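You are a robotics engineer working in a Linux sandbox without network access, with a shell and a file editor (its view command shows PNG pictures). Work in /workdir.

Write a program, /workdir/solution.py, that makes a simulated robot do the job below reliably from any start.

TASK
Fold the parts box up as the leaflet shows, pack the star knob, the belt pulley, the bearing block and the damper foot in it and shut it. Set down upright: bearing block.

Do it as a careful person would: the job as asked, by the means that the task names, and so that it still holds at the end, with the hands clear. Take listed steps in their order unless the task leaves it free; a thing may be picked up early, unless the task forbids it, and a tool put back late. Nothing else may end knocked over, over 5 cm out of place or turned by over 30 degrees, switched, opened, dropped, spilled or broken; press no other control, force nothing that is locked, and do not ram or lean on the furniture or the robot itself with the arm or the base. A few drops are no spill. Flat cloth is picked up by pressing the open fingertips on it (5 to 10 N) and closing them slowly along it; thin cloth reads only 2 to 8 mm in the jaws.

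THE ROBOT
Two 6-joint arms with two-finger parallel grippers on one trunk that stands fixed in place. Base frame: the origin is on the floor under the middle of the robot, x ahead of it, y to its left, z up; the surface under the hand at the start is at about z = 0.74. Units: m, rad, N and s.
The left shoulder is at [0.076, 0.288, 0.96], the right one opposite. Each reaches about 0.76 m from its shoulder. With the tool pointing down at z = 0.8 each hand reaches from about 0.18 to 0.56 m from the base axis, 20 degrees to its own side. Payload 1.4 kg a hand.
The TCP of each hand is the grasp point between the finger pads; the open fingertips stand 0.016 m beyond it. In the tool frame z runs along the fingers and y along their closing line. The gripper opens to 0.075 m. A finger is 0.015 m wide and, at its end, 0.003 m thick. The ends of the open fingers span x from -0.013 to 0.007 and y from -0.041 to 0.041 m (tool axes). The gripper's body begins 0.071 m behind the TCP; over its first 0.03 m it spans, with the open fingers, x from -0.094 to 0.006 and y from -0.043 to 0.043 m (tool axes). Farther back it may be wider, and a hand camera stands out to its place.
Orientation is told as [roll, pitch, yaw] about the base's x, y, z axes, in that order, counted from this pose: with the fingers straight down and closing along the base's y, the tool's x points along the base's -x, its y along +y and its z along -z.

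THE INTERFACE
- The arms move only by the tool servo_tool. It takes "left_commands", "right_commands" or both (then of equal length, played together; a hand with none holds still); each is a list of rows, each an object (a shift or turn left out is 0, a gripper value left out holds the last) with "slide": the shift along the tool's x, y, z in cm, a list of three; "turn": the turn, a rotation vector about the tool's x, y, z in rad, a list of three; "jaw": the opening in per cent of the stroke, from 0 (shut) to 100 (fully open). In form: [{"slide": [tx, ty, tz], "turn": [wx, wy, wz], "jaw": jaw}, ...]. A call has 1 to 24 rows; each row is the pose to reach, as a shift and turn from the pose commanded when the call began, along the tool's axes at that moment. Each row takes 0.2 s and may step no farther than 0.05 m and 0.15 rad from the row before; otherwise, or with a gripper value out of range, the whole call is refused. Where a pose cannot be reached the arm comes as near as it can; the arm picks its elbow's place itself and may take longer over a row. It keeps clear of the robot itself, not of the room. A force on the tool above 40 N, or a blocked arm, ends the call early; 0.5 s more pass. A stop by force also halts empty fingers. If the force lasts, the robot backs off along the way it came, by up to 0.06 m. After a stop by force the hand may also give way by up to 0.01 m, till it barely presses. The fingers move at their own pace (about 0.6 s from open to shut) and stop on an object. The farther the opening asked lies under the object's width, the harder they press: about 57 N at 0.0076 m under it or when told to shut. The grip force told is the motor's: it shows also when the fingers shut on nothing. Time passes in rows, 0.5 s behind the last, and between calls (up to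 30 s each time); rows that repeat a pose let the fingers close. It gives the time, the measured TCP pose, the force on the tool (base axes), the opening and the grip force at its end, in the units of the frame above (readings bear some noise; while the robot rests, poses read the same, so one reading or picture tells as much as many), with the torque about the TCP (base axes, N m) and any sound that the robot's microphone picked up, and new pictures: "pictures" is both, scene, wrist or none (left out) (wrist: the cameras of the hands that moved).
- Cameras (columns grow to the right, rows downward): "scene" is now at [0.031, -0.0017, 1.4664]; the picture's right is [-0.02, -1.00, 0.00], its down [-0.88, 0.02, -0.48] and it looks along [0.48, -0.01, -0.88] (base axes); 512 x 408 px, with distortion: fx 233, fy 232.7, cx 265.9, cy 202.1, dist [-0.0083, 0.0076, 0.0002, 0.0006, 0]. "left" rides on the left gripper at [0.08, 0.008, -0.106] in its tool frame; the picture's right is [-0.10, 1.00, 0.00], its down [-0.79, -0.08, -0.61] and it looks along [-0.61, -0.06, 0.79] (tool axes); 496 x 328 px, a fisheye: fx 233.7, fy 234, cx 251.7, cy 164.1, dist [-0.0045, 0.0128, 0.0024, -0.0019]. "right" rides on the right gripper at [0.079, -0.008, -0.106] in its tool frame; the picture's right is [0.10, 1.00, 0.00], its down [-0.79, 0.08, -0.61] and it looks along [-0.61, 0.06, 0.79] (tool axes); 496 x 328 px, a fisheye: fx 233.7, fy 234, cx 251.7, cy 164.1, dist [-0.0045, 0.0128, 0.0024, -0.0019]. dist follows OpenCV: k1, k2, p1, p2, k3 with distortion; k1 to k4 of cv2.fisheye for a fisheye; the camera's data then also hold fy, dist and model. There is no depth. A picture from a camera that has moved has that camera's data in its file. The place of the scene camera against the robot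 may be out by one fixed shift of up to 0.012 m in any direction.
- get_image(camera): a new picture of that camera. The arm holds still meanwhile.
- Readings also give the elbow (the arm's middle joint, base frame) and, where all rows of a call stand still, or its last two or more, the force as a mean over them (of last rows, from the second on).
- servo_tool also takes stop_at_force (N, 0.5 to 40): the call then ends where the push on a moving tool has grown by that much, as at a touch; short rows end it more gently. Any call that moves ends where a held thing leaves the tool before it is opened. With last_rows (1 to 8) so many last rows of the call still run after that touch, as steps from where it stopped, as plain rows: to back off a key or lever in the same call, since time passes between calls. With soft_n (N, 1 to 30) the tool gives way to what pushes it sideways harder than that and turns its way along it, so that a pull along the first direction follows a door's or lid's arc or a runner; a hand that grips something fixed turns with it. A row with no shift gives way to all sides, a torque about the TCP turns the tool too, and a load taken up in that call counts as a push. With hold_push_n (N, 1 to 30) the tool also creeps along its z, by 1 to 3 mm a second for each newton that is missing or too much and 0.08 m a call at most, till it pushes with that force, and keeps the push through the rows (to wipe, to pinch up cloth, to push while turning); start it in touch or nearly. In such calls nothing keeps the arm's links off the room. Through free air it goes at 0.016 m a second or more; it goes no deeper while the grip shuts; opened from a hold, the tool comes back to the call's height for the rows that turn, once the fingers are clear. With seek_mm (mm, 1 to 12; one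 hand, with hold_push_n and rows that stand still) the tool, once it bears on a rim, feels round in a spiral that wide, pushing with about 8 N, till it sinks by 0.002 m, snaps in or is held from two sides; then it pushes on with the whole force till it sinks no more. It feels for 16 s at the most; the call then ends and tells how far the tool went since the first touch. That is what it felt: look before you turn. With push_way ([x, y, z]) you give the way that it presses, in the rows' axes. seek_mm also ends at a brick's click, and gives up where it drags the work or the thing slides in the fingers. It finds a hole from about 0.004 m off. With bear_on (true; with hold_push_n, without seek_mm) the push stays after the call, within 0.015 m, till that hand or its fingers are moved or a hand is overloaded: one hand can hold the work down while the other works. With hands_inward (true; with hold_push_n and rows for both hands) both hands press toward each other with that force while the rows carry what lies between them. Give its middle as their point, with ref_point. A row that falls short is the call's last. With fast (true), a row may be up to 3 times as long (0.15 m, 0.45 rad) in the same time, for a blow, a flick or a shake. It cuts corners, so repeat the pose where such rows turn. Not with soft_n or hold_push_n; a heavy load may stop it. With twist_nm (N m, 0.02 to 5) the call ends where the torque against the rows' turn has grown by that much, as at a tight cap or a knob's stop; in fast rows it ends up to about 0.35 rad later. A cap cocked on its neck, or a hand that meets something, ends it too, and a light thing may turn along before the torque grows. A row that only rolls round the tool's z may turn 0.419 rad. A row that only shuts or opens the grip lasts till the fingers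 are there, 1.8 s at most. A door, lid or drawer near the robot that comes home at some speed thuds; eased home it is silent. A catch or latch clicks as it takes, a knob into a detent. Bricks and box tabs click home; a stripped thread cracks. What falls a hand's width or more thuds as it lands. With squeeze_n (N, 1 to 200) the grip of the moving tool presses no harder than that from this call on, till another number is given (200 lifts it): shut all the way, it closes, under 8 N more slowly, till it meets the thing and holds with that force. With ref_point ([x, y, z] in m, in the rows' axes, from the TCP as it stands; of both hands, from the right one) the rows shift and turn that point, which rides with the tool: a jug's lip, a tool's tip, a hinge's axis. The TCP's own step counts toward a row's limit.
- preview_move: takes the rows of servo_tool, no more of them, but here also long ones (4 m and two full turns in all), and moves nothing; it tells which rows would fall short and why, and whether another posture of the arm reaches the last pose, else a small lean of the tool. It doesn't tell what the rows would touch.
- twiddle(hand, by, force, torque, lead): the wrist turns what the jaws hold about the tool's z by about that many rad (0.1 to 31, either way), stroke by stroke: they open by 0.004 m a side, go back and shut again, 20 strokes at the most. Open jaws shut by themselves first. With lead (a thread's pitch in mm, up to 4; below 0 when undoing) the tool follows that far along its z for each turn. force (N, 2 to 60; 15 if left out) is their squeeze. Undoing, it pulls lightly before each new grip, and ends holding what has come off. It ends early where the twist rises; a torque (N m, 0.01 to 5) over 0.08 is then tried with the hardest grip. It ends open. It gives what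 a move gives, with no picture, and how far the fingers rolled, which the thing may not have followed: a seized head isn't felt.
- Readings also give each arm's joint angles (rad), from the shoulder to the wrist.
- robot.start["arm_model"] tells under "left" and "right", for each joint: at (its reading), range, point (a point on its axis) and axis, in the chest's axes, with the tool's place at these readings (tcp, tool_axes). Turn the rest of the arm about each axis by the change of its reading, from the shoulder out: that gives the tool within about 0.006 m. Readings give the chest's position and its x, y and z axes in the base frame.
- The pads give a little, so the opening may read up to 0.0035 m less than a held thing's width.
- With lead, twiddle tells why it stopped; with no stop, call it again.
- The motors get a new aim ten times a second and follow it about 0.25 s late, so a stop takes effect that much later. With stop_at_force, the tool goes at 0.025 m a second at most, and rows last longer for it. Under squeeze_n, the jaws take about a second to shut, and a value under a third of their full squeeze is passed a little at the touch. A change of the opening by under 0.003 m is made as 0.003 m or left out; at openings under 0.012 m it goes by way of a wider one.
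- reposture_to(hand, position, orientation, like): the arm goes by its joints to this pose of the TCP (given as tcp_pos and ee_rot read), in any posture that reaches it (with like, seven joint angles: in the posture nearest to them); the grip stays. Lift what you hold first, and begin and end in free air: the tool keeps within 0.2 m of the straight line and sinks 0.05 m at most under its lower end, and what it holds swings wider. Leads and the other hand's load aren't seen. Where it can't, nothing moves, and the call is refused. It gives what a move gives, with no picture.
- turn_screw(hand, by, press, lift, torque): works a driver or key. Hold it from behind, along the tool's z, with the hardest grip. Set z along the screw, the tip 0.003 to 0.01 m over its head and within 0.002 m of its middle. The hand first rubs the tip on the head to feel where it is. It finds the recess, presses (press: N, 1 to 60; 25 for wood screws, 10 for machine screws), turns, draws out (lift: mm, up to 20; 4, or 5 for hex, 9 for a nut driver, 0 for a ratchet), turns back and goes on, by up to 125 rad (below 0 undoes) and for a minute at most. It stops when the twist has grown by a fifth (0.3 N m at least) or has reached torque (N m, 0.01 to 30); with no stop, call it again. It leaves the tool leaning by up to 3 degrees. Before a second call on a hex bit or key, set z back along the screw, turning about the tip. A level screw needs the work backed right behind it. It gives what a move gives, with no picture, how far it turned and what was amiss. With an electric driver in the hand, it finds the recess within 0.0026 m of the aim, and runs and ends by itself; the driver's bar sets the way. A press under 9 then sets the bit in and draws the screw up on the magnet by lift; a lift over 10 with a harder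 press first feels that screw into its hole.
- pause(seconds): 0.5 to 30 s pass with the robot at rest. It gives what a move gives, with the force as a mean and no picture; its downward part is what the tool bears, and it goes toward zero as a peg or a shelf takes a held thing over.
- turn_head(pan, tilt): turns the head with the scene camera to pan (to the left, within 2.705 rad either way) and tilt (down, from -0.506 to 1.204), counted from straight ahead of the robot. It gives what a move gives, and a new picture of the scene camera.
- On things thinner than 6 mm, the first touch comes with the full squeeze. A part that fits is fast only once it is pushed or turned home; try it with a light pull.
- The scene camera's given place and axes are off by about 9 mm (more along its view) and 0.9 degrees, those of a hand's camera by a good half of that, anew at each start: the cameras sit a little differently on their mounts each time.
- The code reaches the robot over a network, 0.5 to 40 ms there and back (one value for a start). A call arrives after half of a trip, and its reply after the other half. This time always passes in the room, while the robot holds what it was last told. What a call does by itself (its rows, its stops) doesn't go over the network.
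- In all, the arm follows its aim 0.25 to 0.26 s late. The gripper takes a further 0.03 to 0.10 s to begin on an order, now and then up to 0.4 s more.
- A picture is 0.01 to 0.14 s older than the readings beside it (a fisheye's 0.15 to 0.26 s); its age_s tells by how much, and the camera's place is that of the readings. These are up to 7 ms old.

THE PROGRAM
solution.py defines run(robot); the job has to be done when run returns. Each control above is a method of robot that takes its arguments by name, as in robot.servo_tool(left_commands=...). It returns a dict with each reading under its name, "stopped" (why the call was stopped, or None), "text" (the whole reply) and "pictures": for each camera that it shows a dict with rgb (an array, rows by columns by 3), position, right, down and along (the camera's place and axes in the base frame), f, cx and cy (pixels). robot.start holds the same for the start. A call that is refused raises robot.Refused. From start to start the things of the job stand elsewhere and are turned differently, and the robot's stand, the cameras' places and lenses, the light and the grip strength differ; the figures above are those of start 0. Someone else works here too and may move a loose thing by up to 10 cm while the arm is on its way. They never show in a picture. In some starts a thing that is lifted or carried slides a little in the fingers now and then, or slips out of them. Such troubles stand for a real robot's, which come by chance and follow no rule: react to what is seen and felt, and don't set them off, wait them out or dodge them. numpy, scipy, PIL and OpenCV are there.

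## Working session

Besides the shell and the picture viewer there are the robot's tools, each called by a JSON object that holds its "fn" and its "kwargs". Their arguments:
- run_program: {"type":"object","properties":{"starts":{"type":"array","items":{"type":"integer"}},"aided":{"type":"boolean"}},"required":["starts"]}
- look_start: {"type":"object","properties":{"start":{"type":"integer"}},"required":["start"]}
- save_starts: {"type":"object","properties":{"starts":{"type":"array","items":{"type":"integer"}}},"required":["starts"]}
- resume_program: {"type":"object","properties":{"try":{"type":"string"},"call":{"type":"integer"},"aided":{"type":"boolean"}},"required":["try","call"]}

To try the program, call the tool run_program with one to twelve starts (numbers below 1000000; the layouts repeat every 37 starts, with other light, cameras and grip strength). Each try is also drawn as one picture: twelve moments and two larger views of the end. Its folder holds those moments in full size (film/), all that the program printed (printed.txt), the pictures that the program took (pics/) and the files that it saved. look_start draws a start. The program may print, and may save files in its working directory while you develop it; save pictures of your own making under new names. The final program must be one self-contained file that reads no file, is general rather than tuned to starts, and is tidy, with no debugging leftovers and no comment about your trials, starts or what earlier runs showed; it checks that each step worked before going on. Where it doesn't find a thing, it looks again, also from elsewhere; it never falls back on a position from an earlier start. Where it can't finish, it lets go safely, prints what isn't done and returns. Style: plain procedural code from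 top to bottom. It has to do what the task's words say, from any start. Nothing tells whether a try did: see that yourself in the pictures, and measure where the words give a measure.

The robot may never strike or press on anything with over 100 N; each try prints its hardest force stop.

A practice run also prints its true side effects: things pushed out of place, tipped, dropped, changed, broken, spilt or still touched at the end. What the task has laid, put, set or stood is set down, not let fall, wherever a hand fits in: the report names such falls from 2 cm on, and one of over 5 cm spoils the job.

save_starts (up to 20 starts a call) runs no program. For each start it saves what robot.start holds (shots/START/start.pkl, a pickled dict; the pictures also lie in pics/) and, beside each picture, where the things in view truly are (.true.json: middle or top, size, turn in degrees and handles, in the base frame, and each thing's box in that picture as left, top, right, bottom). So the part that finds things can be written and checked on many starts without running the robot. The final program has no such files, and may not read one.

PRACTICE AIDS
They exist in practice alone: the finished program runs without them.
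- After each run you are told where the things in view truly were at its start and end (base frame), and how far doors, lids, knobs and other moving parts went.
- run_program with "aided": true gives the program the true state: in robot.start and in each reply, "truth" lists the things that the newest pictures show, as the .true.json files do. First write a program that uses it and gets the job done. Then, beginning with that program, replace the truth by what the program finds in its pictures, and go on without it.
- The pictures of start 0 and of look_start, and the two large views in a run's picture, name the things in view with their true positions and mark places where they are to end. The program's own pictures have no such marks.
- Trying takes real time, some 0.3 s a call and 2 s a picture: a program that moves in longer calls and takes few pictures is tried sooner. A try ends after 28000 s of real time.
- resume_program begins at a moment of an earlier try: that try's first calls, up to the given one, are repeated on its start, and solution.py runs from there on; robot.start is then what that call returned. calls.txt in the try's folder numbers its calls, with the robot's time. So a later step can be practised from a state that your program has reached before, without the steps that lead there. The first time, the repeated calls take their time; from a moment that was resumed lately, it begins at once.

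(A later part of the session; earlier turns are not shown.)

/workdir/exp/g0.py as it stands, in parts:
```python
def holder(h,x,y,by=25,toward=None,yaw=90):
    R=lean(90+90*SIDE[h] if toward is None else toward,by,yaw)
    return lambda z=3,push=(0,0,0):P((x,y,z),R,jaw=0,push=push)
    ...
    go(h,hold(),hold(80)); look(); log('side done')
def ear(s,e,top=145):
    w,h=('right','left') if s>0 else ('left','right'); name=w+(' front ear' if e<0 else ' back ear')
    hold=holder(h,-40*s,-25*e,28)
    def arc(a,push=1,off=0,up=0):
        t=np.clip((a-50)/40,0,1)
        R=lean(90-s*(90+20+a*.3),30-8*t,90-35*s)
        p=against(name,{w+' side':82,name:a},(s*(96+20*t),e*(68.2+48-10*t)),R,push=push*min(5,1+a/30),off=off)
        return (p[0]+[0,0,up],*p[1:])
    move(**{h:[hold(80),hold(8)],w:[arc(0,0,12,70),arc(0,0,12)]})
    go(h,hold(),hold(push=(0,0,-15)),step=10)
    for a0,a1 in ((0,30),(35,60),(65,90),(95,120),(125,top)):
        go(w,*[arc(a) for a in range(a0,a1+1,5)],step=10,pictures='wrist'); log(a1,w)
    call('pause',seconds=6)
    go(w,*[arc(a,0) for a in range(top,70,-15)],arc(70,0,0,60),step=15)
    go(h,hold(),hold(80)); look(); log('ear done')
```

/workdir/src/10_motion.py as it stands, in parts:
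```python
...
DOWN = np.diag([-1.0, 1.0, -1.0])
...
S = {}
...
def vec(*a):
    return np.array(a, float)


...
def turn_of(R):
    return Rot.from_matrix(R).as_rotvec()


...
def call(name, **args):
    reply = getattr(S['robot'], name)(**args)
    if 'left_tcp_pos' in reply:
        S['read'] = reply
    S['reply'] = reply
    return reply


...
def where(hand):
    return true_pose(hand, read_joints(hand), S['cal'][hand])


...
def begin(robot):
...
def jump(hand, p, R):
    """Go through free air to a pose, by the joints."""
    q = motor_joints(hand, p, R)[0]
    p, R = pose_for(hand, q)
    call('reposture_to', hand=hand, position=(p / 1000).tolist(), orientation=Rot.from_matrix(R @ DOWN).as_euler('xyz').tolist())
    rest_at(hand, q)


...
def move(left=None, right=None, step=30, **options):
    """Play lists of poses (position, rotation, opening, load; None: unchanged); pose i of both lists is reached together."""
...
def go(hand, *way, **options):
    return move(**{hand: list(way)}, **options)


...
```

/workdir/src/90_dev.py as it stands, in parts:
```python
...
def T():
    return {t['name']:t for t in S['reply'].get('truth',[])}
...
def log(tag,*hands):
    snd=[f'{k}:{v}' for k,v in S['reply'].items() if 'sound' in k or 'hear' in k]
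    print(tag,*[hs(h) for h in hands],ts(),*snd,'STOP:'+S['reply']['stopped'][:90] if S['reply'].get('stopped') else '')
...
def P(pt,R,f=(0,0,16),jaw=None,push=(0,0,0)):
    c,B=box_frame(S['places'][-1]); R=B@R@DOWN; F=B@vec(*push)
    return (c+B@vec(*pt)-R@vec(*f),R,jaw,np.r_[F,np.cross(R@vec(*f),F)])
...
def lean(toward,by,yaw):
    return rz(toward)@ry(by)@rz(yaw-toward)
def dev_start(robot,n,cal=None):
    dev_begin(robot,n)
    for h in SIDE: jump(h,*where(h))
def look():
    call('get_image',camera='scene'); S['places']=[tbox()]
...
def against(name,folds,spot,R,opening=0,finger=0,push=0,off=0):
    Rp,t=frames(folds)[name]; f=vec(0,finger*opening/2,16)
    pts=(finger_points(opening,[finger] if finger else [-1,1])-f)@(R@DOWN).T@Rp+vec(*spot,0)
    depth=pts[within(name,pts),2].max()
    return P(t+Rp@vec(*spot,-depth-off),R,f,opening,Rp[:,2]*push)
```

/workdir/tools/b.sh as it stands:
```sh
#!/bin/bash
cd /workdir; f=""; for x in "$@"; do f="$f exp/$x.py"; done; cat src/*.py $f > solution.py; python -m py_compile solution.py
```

{"fn": "resume_program", "kwargs": {"try": "024_start32", "call": 26, "aided": true}}

```text
start 32: the program ran to its end; ended at 108 s after 25 calls; force stops 0; side effects: none; picture: runs/025_start32/film.png
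truly, at the start (base frame, m): parts box middle [0.428, 0.115, 0.741], turned -88.0 degrees; star knob middle [0.292, -0.097, 0.756], turned -109.0 degrees; parts box inside top [0.43, 0.115, 0.743], turned -88.0 degrees; belt pulley middle [0.269, -0.165, 0.755], turned -109.0 degrees; bearing block middle [0.385, -0.129, 0.758], turned -19.0 degrees; damper foot middle [0.362, -0.197, 0.756], turned -109.0 degrees; order tray middle [0.328, -0.147, 0.747], turned -109.0 degrees; parts box wall top middle [0.31, 0.111, 0.741], turned to -0.0 degrees (shut 90.0, open 0.0); parts box front wall middle [0.335, 0.112, 0.741], turned to -0.0 degrees (shut 90.0, open 0.0); parts box inner wall middle [0.285, 0.111, 0.741], turned to 0.0 degrees (shut 90.0, open 0.0); parts box right front ear middle [0.336, 0.004, 0.741], turned to -0.0 degrees (shut 90.0, open 0.0); parts box left front ear middle [0.33, 0.22, 0.741], turned to -0.0 degrees (shut 90.0, open 0.0); parts box right side middle [0.431, 0.007, 0.741], turned to 0.0 degrees (shut 90.0, open 0.0); parts box left side middle [0.425, 0.223, 0.741], turned to 0.0 degrees (shut 90.0, open 0.0); parts box back wall middle [0.521, 0.117, 0.741], turned to -0.0 degrees (shut 90.0, open 0.0); parts box right back ear middle [0.523, 0.009, 0.741], turned to 0.0 degrees (shut 90.0, open 0.0)
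truly, at the end (base frame, m): parts box middle [0.427, 0.115, 0.742], turned -88.0 degrees; star knob middle [0.292, -0.097, 0.756], turned -109.0 degrees; parts box inside top [0.429, 0.115, 0.743], turned -88.0 degrees; belt pulley middle [0.269, -0.165, 0.755], turned -109.0 degrees; bearing block middle [0.385, -0.129, 0.758], turned -19.0 degrees; damper foot middle [0.362, -0.197, 0.756], turned -109.0 degrees; parts box right front ear middle [0.361, 0.049, 0.768], turned to 89.6 degrees (shut 90.0, open 0.0); parts box left side middle [0.425, 0.205, 0.763], turned to 79.1 degrees (shut 90.0, open 0.0); parts box left back ear middle [0.517, 0.208, 0.762], turned to -1.3 degrees (shut 90.0, open 0.0); parts box left front ear middle [0.356, 0.176, 0.768], turned to 87.4 degrees (shut 90.0, open 0.0); parts box front wall middle [0.334, 0.112, 0.742], turned to 0.0 degrees (shut 90.0, open 0.0); parts box wall top middle [0.309, 0.111, 0.742], turned to -0.0 degrees (shut 90.0, open 0.0); parts box inner wall middle [0.285, 0.11, 0.742], turned to -0.0 degrees (shut 90.0, open 0.0); parts box back wall middle [0.521, 0.117, 0.742], turned to 0.0 degrees (shut 90.0, open 0.0); parts box right side middle [0.43, 0.024, 0.763], turned to 79.0 degrees (shut 90.0, open 0.0); parts box lid middle [0.609, 0.12, 0.742], turned to -0.0 degrees (shut 90.0, open 0.0)
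truly, parts that move: parts box wall top turns from 90 (shut) to 0 (open) degrees: -0 at the start, -0 to -0 on the way, -0 at the end; parts box front wall turns from 90 (shut) to 0 (open) degrees: -0 at the start, -0 to -0 on the way, 0 at the end; parts box inner wall turns from 90 (shut) to 0 (open) degrees: 0 at the start, 0 to 0 on the way, -0 at the end; parts box right front ear turns from 90 (shut) to 0 (open) degrees: -0 at the start, -1.4 to 152.6 on the way, 89.6 at the end; parts box left front ear turns from 90 (shut) to 0 (open) degrees: -0 at the start, -1.7 to 148.8 on the way, 87.4 at the end; parts box right side turns from 90 (shut) to 0 (open) degrees: 0 at the start, 0 to 134.9 on the way, 79 at the end; parts box left side turns from 90 (shut) to 0 (open) degrees: 0 at the start, 0 to 135.2 on the way, 79.1 at the end; parts box back wall turns from 90 (shut) to 0 (open) degrees: -0 at the start, -0 to -0 on the way, 0 at the end
30 l e[0.9 2.  2. ] F[-1 -1 -1] g0 [427 114 -88] RS79 LS79 RFE-1 LFE31 RBE-1 LBE-1 
60 l e[0.6 3.9 2.5] F[-1 -1 -4] g0 [427 114 -88] RS79 LS78 RFE-1 LFE58 RBE-1 LBE-1 
90 l e[ 1.3 10.9  3.5] F[-1 -2  1] g0 [427 115 -88] RS79 LS78 RFE-1 LFE99 RBE-1 LBE-1 
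120 l e[-2.7 11.7  2.2] F[ 0 -1  1] g0 [427 115 -88] RS79 LS80 RFE-1 LFE127 RBE-1 LBE-1 
145 l e[-6.3  9.1 -0. ] F[ 0 -1  1] g0 [427 115 -88] RS79 LS83 RFE-1 LFE149 RBE-1 LBE-1 
ear done [427 115 -88] RS79 LS79 RFE-1 LFE87 LBE-1 
30 r e[-3.   2.9  1.7] F[0 1 1] g0 [427 115 -88] RS79 LS79 RFE33 LFE87 LBE-1 
60 r e[-0.5  3.2  1.2] F[ 2 -2 -3] g0 [427 115 -88] RS79 LS79 RFE54 LFE87 LBE-1 
90 r e[-0.2  8.5  1.5] F[ 3 -4  2] g0 [427 115 -88] RS78 LS79 RFE94 LFE87 LBE-1 
120 r e[ 5.2  8.  -0.6] F[ 2 -2  1] g0 [427 115 -88] RS82 LS79 RFE126 LFE87 LBE-1 
145 r e[ 9.4  2.2 -1.9] F[ 1 -2  2] g0 [427 115 -88] RS81 LS79 RFE152 LFE87 LBE-1 
ear done [427 115 -88] RS79 LS79 RFE90 LFE87
```

```bash
cd /workdir && tail -2 runs/025_start32/calls.txt
sed -i 's/push=push\*min(5,1+a\/30)/push=push*1.0/; s/def ear(s,e,top=145)/def ear(s,e,top=150)/' exp/g0.py
cat > exp/g1.py <<'E'
def run(robot):
    dev_start(robot,32); look()
    w,h='left','right'
    hold=holder(h,45,30,30,yaw=160)
    R=lean(-90,6,0); f=(0,-15,16)
    at=lambda y,z,fy=0,fz=0:P((-15,y,z),R,f,30,(0,fy,fz))
    move(**{h:[hold(80),hold(8)],w:[at(-170,80),at(-170,8)]})
    go(h,hold(),hold(push=(0,0,-25)),step=10)
    go(w,at(-169,0),at(-169,0,0,-5),at(-161,0,9,-5),at(-161,0,12,-3),step=5,pictures='wrist'); log('in',w,h)
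    go(w,at(-161,3,12,0),at(-161,8,10,0),step=3,pictures='wrist'); log('up',w)
    go(w,at(-158,20,6,0),step=3,pictures='wrist'); log('up',w)
    go(w,at(-150,35,3,0),step=3,pictures='wrist'); log('up',w)
    call('pause',seconds=3)
    go(w,at(-155,20),at(-175,15),step=5,pictures='wrist'); log('free',w)
    R=lean(-90,15,0)
    def fw(a,r=35,push=4): return against('front',{'front':a},(-15,-71.6-r),R,60,-1,push)
    go(w,P((-15,-175,5),R,(0,-30,16),60),P((-15,-150,8),R,(0,-30,16)),step=8,pictures='wrist'); log('under',w)
    for y,z in ((-135,25),(-115,35),(-95,35),(-73,35)):
        go(w,P((-15,y,z),R,(0,-30,16),push=(0,3,0)),step=8,pictures='wrist'); log((y,z),w)
E
tools/b.sh g0 g1
```

```text
50 107.7 s servo_tool
51 107.8 s get_image
```

{"fn": "resume_program", "kwargs": {"try": "025_start32", "call": 51, "aided": true}}

```text
start 32: the program ran to its end; ended at 133 s after 16 calls; force stops 0; side effects: order box is still touched; picture: runs/026_start32/film.png
truly, at the start (base frame, m): parts box middle [0.428, 0.115, 0.741], turned -88.0 degrees; star knob middle [0.292, -0.097, 0.756], turned -109.0 degrees; parts box inside top [0.43, 0.115, 0.743], turned -88.0 degrees; belt pulley middle [0.269, -0.165, 0.755], turned -109.0 degrees; bearing block middle [0.385, -0.129, 0.758], turned -19.0 degrees; damper foot middle [0.362, -0.197, 0.756], turned -109.0 degrees; order tray middle [0.328, -0.147, 0.747], turned -109.0 degrees; parts box wall top middle [0.31, 0.111, 0.741], turned to -0.0 degrees (shut 90.0, open 0.0); parts box front wall middle [0.335, 0.112, 0.741], turned to -0.0 degrees (shut 90.0, open 0.0); parts box inner wall middle [0.285, 0.111, 0.741], turned to 0.0 degrees (shut 90.0, open 0.0); parts box right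 front ear middle [0.336, 0.004, 0.741], turned to -0.0 degrees (shut 90.0, open 0.0); parts box left front ear middle [0.33, 0.22, 0.741], turned to -0.0 degrees (shut 90.0, open 0.0); parts box right side middle [0.431, 0.007, 0.741], turned to 0.0 degrees (shut 90.0, open 0.0); parts box left side middle [0.425, 0.223, 0.741], turned to 0.0 degrees (shut 90.0, open 0.0); parts box back wall middle [0.521, 0.117, 0.741], turned to -0.0 degrees (shut 90.0, open 0.0); parts box right back ear middle [0.523, 0.009, 0.741], turned to 0.0 degrees (shut 90.0, open 0.0)
truly, at the end (base frame, m): parts box middle [0.428, 0.115, 0.741], turned -88.0 degrees; star knob middle [0.292, -0.097, 0.756], turned -109.0 degrees; parts box inside top [0.43, 0.115, 0.743], turned -88.0 degrees; belt pulley middle [0.269, -0.165, 0.755], turned -109.0 degrees; bearing block middle [0.385, -0.129, 0.758], turned -19.0 degrees; damper foot middle [0.362, -0.197, 0.756], turned -109.0 degrees; parts box right side middle [0.43, 0.024, 0.763], turned to 78.9 degrees (shut 90.0, open 0.0); parts box left front ear middle [0.357, 0.177, 0.768], turned to 87.3 degrees (shut 90.0, open 0.0); parts box front wall middle [0.335, 0.112, 0.742], turned to 0.1 degrees (shut 90.0, open 0.0); parts box right back ear middle [0.523, 0.026, 0.762], turned to -1.3 degrees (shut 90.0, open 0.0); parts box wall top middle [0.31, 0.112, 0.742], turned to 0.3 degrees (shut 90.0, open 0.0); parts box right front ear middle [0.361, 0.049, 0.768], turned to 89.6 degrees (shut 90.0, open 0.0); parts box back wall middle [0.521, 0.117, 0.741], turned to 0.0 degrees (shut 90.0, open 0.0); parts box inner wall middle [0.285, 0.111, 0.742], turned to 0.5 degrees (shut 90.0, open 0.0); parts box left side middle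 [0.425, 0.205, 0.763], turned to 79.1 degrees (shut 90.0, open 0.0); parts box left back ear middle [0.518, 0.208, 0.762], turned to -1.3 degrees (shut 90.0, open 0.0)
truly, parts that move: parts box wall top turns from 90 (shut) to 0 (open) degrees: -0 at the start, -0 to 5 on the way, 0.3 at the end; parts box front wall turns from 90 (shut) to 0 (open) degrees: -0 at the start, -0 to 8.2 on the way, 0.1 at the end; parts box inner wall turns from 90 (shut) to 0 (open) degrees: 0 at the start, 0 to 4.1 on the way, 0.5 at the end; parts box right front ear turns from 90 (shut) to 0 (open) degrees: -0 at the start, -1.4 to 152.6 on the way, 89.6 at the end; parts box left front ear turns from 90 (shut) to 0 (open) degrees: -0 at the start, -1.3 to 148.8 on the way, 87.3 at the end; parts box right side turns from 90 (shut) to 0 (open) degrees: 0 at the start, 0 to 81.5 on the way, 78.9 at the end; parts box left side turns from 90 (shut) to 0 (open) degrees: 0 at the start, 0 to 82.8 on the way, 79.1 at the end; parts box back wall turns from 90 (shut) to 0 (open) degrees: -0 at the start, -0 to -0 on the way, 0 at the end
in l e[1.3 3.5 0.8] F[-1 -9  0] g32 r e[ 3.2 -6.8 -6.3] F[ 1  1 27] g0 [428 115 -88] RS79 LS79 RFE90 LFE87 RBE-1 LBE-1 
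up l e[0.8 3.5 1.8] F[ 0 -4 -3] g31 [428 115 -88] RS79 LS79 RFE90 LFE87 RBE-1 LBE-1 FW4 WT2 IW2 
up l e[0.3 2.  0.6] F[ 0 -3 -3] g31 [428 115 -88] RS79 LS79 RFE90 LFE87 RBE-1 LBE-1 FW8 WT5 IW4 
up l e[4.4 7.7 1.6] F[ 0  0 -1] g31 [428 115 -88] RS79 LS79 RFE90 LFE87 RBE-1 LBE-1 IW0 
free l e[-0.5  0.6  0.5] F[ 2  1 -1] g31 [428 115 -88] RS79 LS79 RFE90 LFE87 RBE-1 LBE-1 IW0 
under l e[ 0.3  0.2 -0.9] F[-1 -1  0] g60 [428 115 -88] RS79 LS79 RFE90 LFE87 RBE-1 LBE-1 IW0 
(-135, 25) l e[3.8 7.3 2.8] F[ 0 -1 -1] g60 [428 115 -88] RS79 LS79 RFE90 LFE87 RBE-1 LBE-1 IW0 
(-115, 35) l e[3.9 7.3 2.7] F[-2 -3  1] g60 [428 115 -88] RS79 LS79 RFE90 LFE87 RBE-1 LBE-1 IW0 
(-95, 35) l e[3.1 4.4 2.3] F[-1 -2  1] g60 [428 115 -88] RS79 LS79 RFE90 LFE87 RBE-1 LBE-1 IW0 
(-73, 35) l e[  3.1 -17.6   2.3] F[-1 -2  0] g60 [428 115 -88] RS79 LS79 RFE90 LFE87 RBE-1 LBE-1 IW0
```

```bash
cd /workdir && cat > exp/h1.py <<'E'
def rows_to(h,poses):
    p0,R0=S['sent'][h]
    return [{'slide':(R0.T@(p-p0)/10).tolist(),'turn':turn_of(R0.T@R).tolist(),'jaw':j/.75} for p,R,j in poses]
def run(robot):
    begin(robot)
    jump('right',vec(330,-150,850),DOWN); jump('left',vec(330,150,850),DOWN)
    r=robot.preview_move(left_commands=rows_to('left',[(vec(330,150-12*i,850),DOWN,75) for i in range(1,25)]))
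    print({k:v for k,v in r.items() if k!='pictures'})
    go('left',(vec(330,-100,850),None,None,None))
    print(S['reply']['text']); print(where('left')[0])
    go('left',(vec(330,150,850),None,None,None))
    print(S['reply']['text'][:300]); print(where('left')[0])
E
tools/b.sh h1
```

```text
(no output)
```

{"fn": "run_program", "kwargs": {"starts": [32]}}

```text
start 32: the program ran to its end; ended at 6 s after 5 calls; force stops 0; side effects: none; picture: runs/027_start32/film.png
truly, at the start (base frame, m): parts box middle [0.428, 0.115, 0.741], turned -88.0 degrees; star knob middle [0.292, -0.097, 0.756], turned -109.0 degrees; parts box inside top [0.43, 0.115, 0.743], turned -88.0 degrees; belt pulley middle [0.269, -0.165, 0.755], turned -109.0 degrees; bearing block middle [0.385, -0.129, 0.758], turned -19.0 degrees; damper foot middle [0.362, -0.197, 0.756], turned -109.0 degrees; order tray middle [0.328, -0.147, 0.747], turned -109.0 degrees; parts box wall top middle [0.31, 0.111, 0.741], turned to -0.0 degrees (shut 90.0, open 0.0); parts box front wall middle [0.335, 0.112, 0.741], turned to -0.0 degrees (shut 90.0, open 0.0); parts box inner wall middle [0.285, 0.111, 0.741], turned to 0.0 degrees (shut 90.0, open 0.0); parts box right front ear middle [0.336, 0.004, 0.741], turned to -0.0 degrees (shut 90.0, open 0.0); parts box left front ear middle [0.33, 0.22, 0.741], turned to -0.0 degrees (shut 90.0, open 0.0); parts box right side middle [0.431, 0.007, 0.741], turned to 0.0 degrees (shut 90.0, open 0.0); parts box left side middle [0.425, 0.223, 0.741], turned to 0.0 degrees (shut 90.0, open 0.0); parts box back wall middle [0.521, 0.117, 0.741], turned to -0.0 degrees (shut 90.0, open 0.0); parts box right back ear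 middle [0.523, 0.009, 0.741], turned to 0.0 degrees (shut 90.0, open 0.0)
truly, at the end (base frame, m): parts box middle [0.428, 0.115, 0.741], turned -88.0 degrees; star knob middle [0.292, -0.097, 0.756], turned -109.0 degrees; parts box inside top [0.43, 0.115, 0.743], turned -88.0 degrees; belt pulley middle [0.269, -0.165, 0.755], turned -109.0 degrees; bearing block middle [0.385, -0.129, 0.758], turned -19.0 degrees; damper foot middle [0.362, -0.197, 0.756], turned -109.0 degrees; order tray middle [0.328, -0.147, 0.747], turned -109.0 degrees; parts box left front ear middle [0.33, 0.22, 0.741], turned to -0.0 degrees (shut 90.0, open 0.0); parts box left side middle [0.425, 0.223, 0.741], turned to 0.0 degrees (shut 90.0, open 0.0); parts box front wall middle [0.335, 0.112, 0.741], turned to -0.0 degrees (shut 90.0, open 0.0); parts box wall top middle [0.31, 0.111, 0.741], turned to -0.0 degrees (shut 90.0, open 0.0); parts box inner wall middle [0.285, 0.111, 0.741], turned to 0.0 degrees (shut 90.0, open 0.0); parts box right front ear middle [0.336, 0.004, 0.741], turned to -0.0 degrees (shut 90.0, open 0.0); parts box left back ear middle [0.518, 0.225, 0.741], turned to 0.0 degrees (shut 90.0, open 0.0); parts box right side middle [0.431, 0.007, 0.741], turned to 0.0 degrees (shut 90.0, open 0.0); parts box back wall middle [0.521, 0.117, 0.741], turned to -0.0 degrees (shut 90.0, open 0.0)
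truly, parts that move: parts box wall top turns from 90 (shut) to 0 (open) degrees: -0 at the start, -0 to -0 on the way, -0 at the end; parts box front wall turns from 90 (shut) to 0 (open) degrees: -0 at the start, -0 to -0 on the way, -0 at the end; parts box inner wall turns from 90 (shut) to 0 (open) degrees: 0 at the start, 0 to 0 on the way, 0 at the end; parts box right front ear turns from 90 (shut) to 0 (open) degrees: -0 at the start, -0 to -0 on the way, -0 at the end; parts box left front ear turns from 90 (shut) to 0 (open) degrees: -0 at the start, -0 to -0 on the way, -0 at the end; parts box right side turns from 90 (shut) to 0 (open) degrees: 0 at the start, 0 to 0 on the way, 0 at the end; parts box left side turns from 90 (shut) to 0 (open) degrees: 0 at the start, 0 to 0 on the way, 0 at the end; parts box back wall turns from 90 (shut) to 0 (open) degrees: -0 at the start, -0 to -0 on the way, -0 at the end
{'stopped': None, 'text': 'left hand would fall short: row 14, 15, 16, 17, 18, 19, 20, 21, 22, 23, 24 (row 14: the arm would meet the other arm; short by 0.01 m and 0.0 rad; no clear posture reaches the last pose from here)', 'left hand would fall short': 'row 14, 15, 16, 17, 18, 19, 20, 21, 22, 23, 24 (row 14: the arm would meet the other arm; short by 0.01 m and 0.0 rad; no clear posture reaches the last pose from here)'}
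clock: 3.6
left_tcp_pos: [0.3293, -0.008, 0.8491]
left_ee_rot: [0.0, 0.005, -0.001]
left_wrist_force: [-2.7, 2.9, -0.5]
left_wrist_torque: [-0.04, 0.01, -0.02]
left_finger_gap: 0.075
left_grasp_force: 0.0
left_joint angles: [0.775, 0.735, 0.0, 1.344, 1.066, 1.567, 0.773]
left_elbow: [0.201, 0.1621, 1.156]
left hand out of reach, approached as far as the arm can: row 6 (row 6: the arm would meet the other arm; short by 0.008 m and 0.0 rad)
right_tcp_pos: [0.3299, -0.1495, 0.8511]
right_ee_rot: [0.002, -0.003, -0.002]
right_wrist_force: [0.4, -0.4, 0.3]
right_wrist_torque: [0.01, -0.02, 0.02]
right_finger_gap: 0.075
right_grasp_force: 0.0
right_joint angles: [0.447, 0.393, 0.0, 1.88, 0.866, 1.571, 0.449]
right_elbow: [0.1689, -0.248, 1.2039]
left joints allow a turn about the tool's z of: [0.0, -1.222]
chest position: [-0.0001, -0.0001, 0.96]
chest axes: [[1.0, 0.0, 0.0], [0.0, 1.0, 0.0], [0.0, 0.0, 1.0]]
head pan, tilt: [-0.182, 1.047]
[329.3  -8.  849.1]
clock: 5.9
left_tcp_pos: [0.3297, 0.2425, 0.8484]
left_ee_rot: [0.003, 0.0, 0.004]
left_wrist_force: [1.4, -1.0, 0.3]
left_wrist_torque: [0.04, 0.0, 0.06]
left_finger_gap: 0.075
left_grasp_force: 0.1
left_joint angles: [0.183, 0.304, 0.0, 2.018, 0.822, 1.574, 0.185]
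left_elbow: [0.1567, 0.2819, 1.21
[329.7 242.5 848.4]
```

```bash
cd /workdir; ls; wc -l src/*.py exp/g*.py exp/h*.py
```

```text
__pycache__
exp
pics
runs
shots
solution.py
src
start0
tools
v
  224 src/10_motion.py
  246 src/20_vision.py
  103 src/30_calib.py
   63 src/90_dev.py
   38 exp/g0.py
   19 exp/g1.py
   12 exp/h1.py
  705 total
```

```bash
cd /workdir; cat src/10_motion.py src/90_dev.py
```

```text
import numpy as np
import cv2
from scipy.ndimage import gaussian_filter1d
from scipy.optimize import least_squares
from scipy.spatial.transform import Rotation as Rot

SIDE = {'left': 1, 'right': -1}
OTHER = {'left': 'right', 'right': 'left'}
TABLE = 740.0
DOWN = np.diag([-1.0, 1.0, -1.0])
LIMITS = np.array([[-2.583, 3.019], [-1.535, 2.059], [0.035, 3.054], [-1.535, 1.535], [0.035, 3.106], [-2.059, 2.059]])
STIFFNESS = np.array([270.0, 330, 280, 20, 22, 10])
FRICTION = np.radians([0.05, 0.2, 0.12, 0.25, 0.29, 0.29])
S = {}


class Trouble(Exception):
    """A step could not be brought about."""


# ---------------------------------------------------------------- geometry

def vec(*a):
    return np.array(a, float)


def norm(v):
    return np.linalg.norm(v, axis=-1)


def unit(v):
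    return np.asarray(v, float) / norm(v)[..., None]


def sin(a):
    return np.sin(np.radians(a))


def cos(a):
    return np.cos(np.radians(a))


def wrap(a):
    return (a + 180) % 360 - 180


def rx(a):
    return np.array([[1, 0, 0], [0, cos(a), -sin(a)], [0, sin(a), cos(a)]])


def ry(a):
    return np.array([[cos(a), 0, sin(a)], [0, 1, 0], [-sin(a), 0, cos(a)]])


def rz(a):
    return np.array([[cos(a), -sin(a), 0], [sin(a), cos(a), 0], [0, 0, 1]])


def turn(v):
    return cv2.Rodrigues(np.asarray(v, float))[0]


def turn_of(R):
    return Rot.from_matrix(R).as_rotvec()


# ---------------------------------------------------------------- arms

def pose_for(hand, q):
    """Tool pose for joint angles (rad)."""
    s, d = SIDE[hand], np.degrees(q)
    base, pitch = rz(-s * d[0]), d[1] + d[2] + d[3]
    wrist = vec(20, 0, 0) + ry(d[1]) @ vec(0, 0, 264) + ry(d[1] + d[2]) @ vec(-60, 0, 245) + ry(pitch) @ vec(0, 0, 74)
    R = base @ ry(pitch) @ rx(s * (90 - d[4])) @ rz(-s * d[5])
    return vec(60, 300 * s, 960) + base @ wrist + R @ vec(44, 0, 166.3), R


def joints_for(hand, p, R):
    """Joint angles for a tool pose, and their least distance from a limit (below 0: out of reach)."""
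    s = SIDE[hand]
    w = p - R @ vec(44, 0, 166.3) - vec(60, 300 * s, 960)
    az = np.arctan2(w[1], w[0])
    L = rz(-np.degrees(az)) @ R
    z = L[:, 2]
    ph = np.arctan2(z[0], z[2]) % (2 * np.pi)
    a, b = np.hypot(w[0], w[1]) - 20 - 74 * np.sin(ph), w[2] - 74 * np.cos(ph)
    l1, l2, d = 264, np.hypot(245, 60), np.hypot(a, b)
    e = np.arccos(np.clip((d * d - l1 * l1 - l2 * l2) / (2 * l1 * l2), -1, 1))
    q2 = np.arctan2(a, b) - np.arctan2(l2 * np.sin(e), l1 + l2 * np.cos(e))
    q3 = e + np.arctan2(60, 245)
    x0 = vec(np.cos(ph), 0, -np.sin(ph))
    q = vec(-s * az, q2, q3, ph - q2 - q3, np.arccos(np.clip(-s * z[1], -1, 1)), s * np.arctan2(L[:, 1] @ x0, L[:, 0] @ x0))
    return q, min((q - LIMITS[:, 0]).min(), (LIMITS[:, 1] - q).min(), (l1 + l2 - d) / 100)


def true_pose(hand, q, cal):
    """Where the tool really is when the motors read q; cal holds joint offsets and a shift of the arm's foot."""
    p, R = pose_for(hand, q + np.radians(cal[:6]))
    return p + cal[6:9], R


def motor_joints(hand, p, R):
    """What the motors have to read so that the tool really is at p, R, and the least distance from a limit."""
    cal = S['cal'][hand]
    q, room = joints_for(hand, p - cal[6:9], R)
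    q = q - np.radians(cal[:6])
    return q, min((q - LIMITS[:, 0]).min(), (LIMITS[:, 1] - q).min(), room + 0.05)


def give(hand, q, load):
    """How far the soft joints yield when the tool exerts a load (force in N, torque about the TCP in N mm)."""
    if not load.any():
        return np.zeros(6)
    p, R = pose_for(hand, q)
    moved = [pose_for(hand, q + step) for step in np.eye(6) * 1e-4]
    return vec(*[np.r_[a - p, (A @ R.T)[[2, 0, 1], [1, 2, 0]]] @ load for a, A in moved]) * 10 / STIFFNESS


def call(name, **args):
    reply = getattr(S['robot'], name)(**args)
    if 'left_tcp_pos' in reply:
        S['read'] = reply
    S['reply'] = reply
    return reply


def read_pose(hand):
    r = S['read']
    return vec(*r[hand + '_tcp_pos']) * 1000, Rot.from_euler('xyz', r[hand + '_ee_rot']).as_matrix() @ DOWN


def read_joints(hand):
    return joints_for(hand, *read_pose(hand))[0]


def where(hand):
    return true_pose(hand, read_joints(hand), S['cal'][hand])


def aim(hand):
    return true_pose(hand, S['aim'][hand], S['cal'][hand])


def gap(hand):
    return S['read'][hand + '_finger_gap'] * 1000


def force(hand):
    return vec(*S['read'][hand + '_wrist_force'])


def rest_at(hand, q):
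    S['aim'][hand], S['sent'][hand], S['load'][hand], S['trim'][hand] = q, pose_for(hand, q), np.zeros(6), np.zeros(6)


def begin(robot):
    S.clear()
    S.update(robot=robot, reply=robot.start, read=robot.start, views=[], touches=[])
    S.update({key: {} for key in ('aim', 'sent', 'load', 'trim', 'lag', 'jaw', 'cal', 'tips')})
    for hand in SIDE:
        rest_at(hand, read_joints(hand))
        S['jaw'][hand], S['cal'][hand], S['tips'][hand], S['lag'][hand] = gap(hand), np.zeros(15), [], np.zeros(6)


def jump(hand, p, R):
    """Go through free air to a pose, by the joints."""
    q = motor_joints(hand, p, R)[0]
    p, R = pose_for(hand, q)
    call('reposture_to', hand=hand, position=(p / 1000).tolist(), orientation=Rot.from_matrix(R @ DOWN).as_euler('xyz').tolist())
    rest_at(hand, q)


def command(hand, p, R, opening, load):
    """The pose to send so that the tool, in spite of friction and softness, is at p, R and exerts the load."""
    q = motor_joints(hand, p, R)[0]
    S['lag'][hand] = np.clip(S['lag'][hand] + q - S['aim'][hand], -FRICTION, FRICTION)
    S['aim'][hand], S['jaw'][hand], S['load'][hand] = q, opening, load
    return (*pose_for(hand, q + give(hand, q, load) + S['lag'][hand] + S['trim'][hand]), opening)


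def move(left=None, right=None, step=30, **options):
    """Play lists of poses (position, rotation, opening, load; None: unchanged); pose i of both lists is reached together."""
    ways = {h: w for h, w in (('left', left), ('right', right)) if w}
    rows = {h: [] for h in ways}
    last = {h: (*aim(h), S['jaw'][h], S['load'][h]) for h in ways}
    for i in range(max(len(w) for w in ways.values())):
        goal = {h: [old if new is None else new for new, old in zip(w[min(i, len(w) - 1)], last[h])] for h, w in ways.items()}
        n = 1
        for h in ways:
            (p0, R0, _, f0), (p1, R1, _, f1) = last[h], goal[h]
            far, angle, load = norm(p1 - p0), norm(turn_of(R0.T @ R1)), norm(f1[:3] - f0[:3])
            n = max(n, int(np.ceil(max(far / step, (far + 5 * load) / 42, (angle + 0.015 * load) / 0.125) - 1e-3)))
        for h in ways:
            (p0, R0, j0, f0), (p1, R1, j1, f1) = last[h], goal[h]
            w = turn_of(R0.T @ R1)
            rows[h] += [command(h, p0 + (p1 - p0) * t, R0 @ turn(w * t), j0 + (j1 - j0) * t, f0 + (f1 - f0) * t) for t in np.arange(1, n + 1) / n]
        last = goal
    for first in range(0, len(next(iter(rows.values()))), 24):
        args = dict(options)
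        for h in ways:
            p0, R0 = S['sent'][h]
            part = rows[h][first:first + 24]
            args[h + '_commands'] = [{'slide': (R0.T @ (p - p0) / 10).tolist(), 'turn': turn_of(R0.T @ R).tolist(),
                                      'jaw': float(np.clip(j / 0.75, 0, 100))} for p, R, j in part]
            S['sent'][h] = part[-1][:2]
        if call('servo_tool', **args)['stopped']:
            for h in ways:
                rest_at(h, read_joints(h))
            return False
    return True


def go(hand, *way, **options):
    return move(**{hand: list(way)}, **options)


def settle(*hands, **options):
    """In free air: take out what the joints still lack of their aim."""
    for hand in hands:
        S['trim'][hand] = np.clip(S['trim'][hand] + S['aim'][hand] - read_joints(hand), -0.015, 0.015)
    return move(**{hand: [STAY] for hand in hands}, **options)


STAY = (None, None, None, None)


# ---- dev only
import pickle
np.set_printoptions(precision=1, suppress=True, linewidth=170)
SHORT={'parts box '+k:v for k,v in {'right side':'RS','left side':'LS','right front ear':'RFE','left front ear':'LFE','right back ear':'RBE','left back ear':'LBE','front wall':'FW','wall top':'WT','inner wall':'IW','back wall':'BW','lid':'LID','lid flap':'FL','left lid wing':'LW','right lid wing':'RW'}.items()}
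def T():
    return {t['name']:t for t in S['reply'].get('truth',[])}
def tbox():
    b=T()['parts box']; a=np.radians(b['yaw'])
    ys=[(np.arctan2(t['axis'][1],t['axis'][0])-a+np.pi/4)%(np.pi/2)-np.pi/4 for n,t in T().items() if SHORT.get(n) in('RS','LS','FW','BW')]
    return vec(b['centre'][0]*1000,b['centre'][1]*1000,np.degrees(a+(np.mean(ys) if ys else 0)))+S.get('err',0)
def ts():
    t=T(); b=t.get('parts box')
    s=f"[{b['centre'][0]*1000:.0f} {b['centre'][1]*1000:.0f} {b['yaw']:.0f}"+(f" z{b['centre'][2]*1000:.0f} t{b['tilt']}" if b['tilt'] else '')+'] ' if b else ''
    return s+' '.join(f"{v}{t[k]['now']:.0f}" for k,v in SHORT.items() if k in t and abs(t[k]['now'])>0.4)
def hs(h):
    p,R=where(h); a,A=aim(h); B=rz(S['places'][-1][2])
    return f"{h[0]} e{B.T@(p-a)} F{np.round(B.T@force(h)).astype(int)} g{gap(h):.0f}"
def log(tag,*hands):
    snd=[f'{k}:{v}' for k,v in S['reply'].items() if 'sound' in k or 'hear' in k]
    print(tag,*[hs(h) for h in hands],ts(),*snd,'STOP:'+S['reply']['stopped'][:90] if S['reply'].get('stopped') else '')
REC=[]
def rec(cam,tag=''):
    r=S['reply']; p=r['pictures'][cam]
    REC.append(dict(cam=cam,tag=tag,pic={k:v for k,v in p.items() if k not in('light','free')},read={k:v for k,v in S['read'].items() if k not in('pictures','text','truth')},truth=T(),cal=dict(S['cal']),box=S['places'][-1].copy()))
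def dump():
    pickle.dump(REC,open('rec.pkl','wb'))
def dev_begin(robot,n):
    begin(robot)
    S['cal'],S['err']=pickle.load(open(f'/workdir/v/cal{n}.pkl','rb'))
    if 'parts box' not in T(): call('get_image',camera='scene')
    S['places']=[tbox()]
def P(pt,R,f=(0,0,16),jaw=None,push=(0,0,0)):
    c,B=box_frame(S['places'][-1]); R=B@R@DOWN; F=B@vec(*push)
    return (c+B@vec(*pt)-R@vec(*f),R,jaw,np.r_[F,np.cross(R@vec(*f),F)])
def tip(h,f=(0,0,16)):
    c,B=box_frame(S['places'][-1]); p,R=where(h)
    return B.T@(p+R@vec(*f)-c)
def park(h):
    go(h,(vec(250,400*SIDE[h],970),DOWN,None,np.zeros(6)))
def lean(toward,by,yaw):
    return rz(toward)@ry(by)@rz(yaw-toward)
def dev_start(robot,n,cal=None):
    dev_begin(robot,n)
    for h in SIDE: jump(h,*where(h))
def look():
    call('get_image',camera='scene'); S['places']=[tbox()]
def ang(n):
    t=T().get('parts box '+n); return t['now'] if t else None
def finger_points(opening, which):
    h,u,v=[a.ravel() for a in np.meshgrid(np.arange(0,72,1.5),np.linspace(0,1,8),[0,1])]
    return np.vstack([np.stack([6-u*(13+h),s*(opening/2+v*(2.6+0.27*h)),16-h],1) for s in which])
def within(name,pts,slack=0):
    o=np.array(PANELS[name][3],float)
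    if name=='inner': o=o[[0,1,10,11]]
    way=unit(np.roll(o,-1,0)-o); d=pts[:,None,:2]-o
    return (way[:,0]*d[...,1]-way[:,1]*d[...,0]>-slack).all(1)
def against(name,folds,spot,R,opening=0,finger=0,push=0,off=0):
    Rp,t=frames(folds)[name]; f=vec(0,finger*opening/2,16)
    pts=(finger_points(opening,[finger] if finger else [-1,1])-f)@(R@DOWN).T@Rp+vec(*spot,0)
    depth=pts[within(name,pts),2].max()
    return P(t+Rp@vec(*spot,-depth-off),R,f,opening,Rp[:,2]*push)
```

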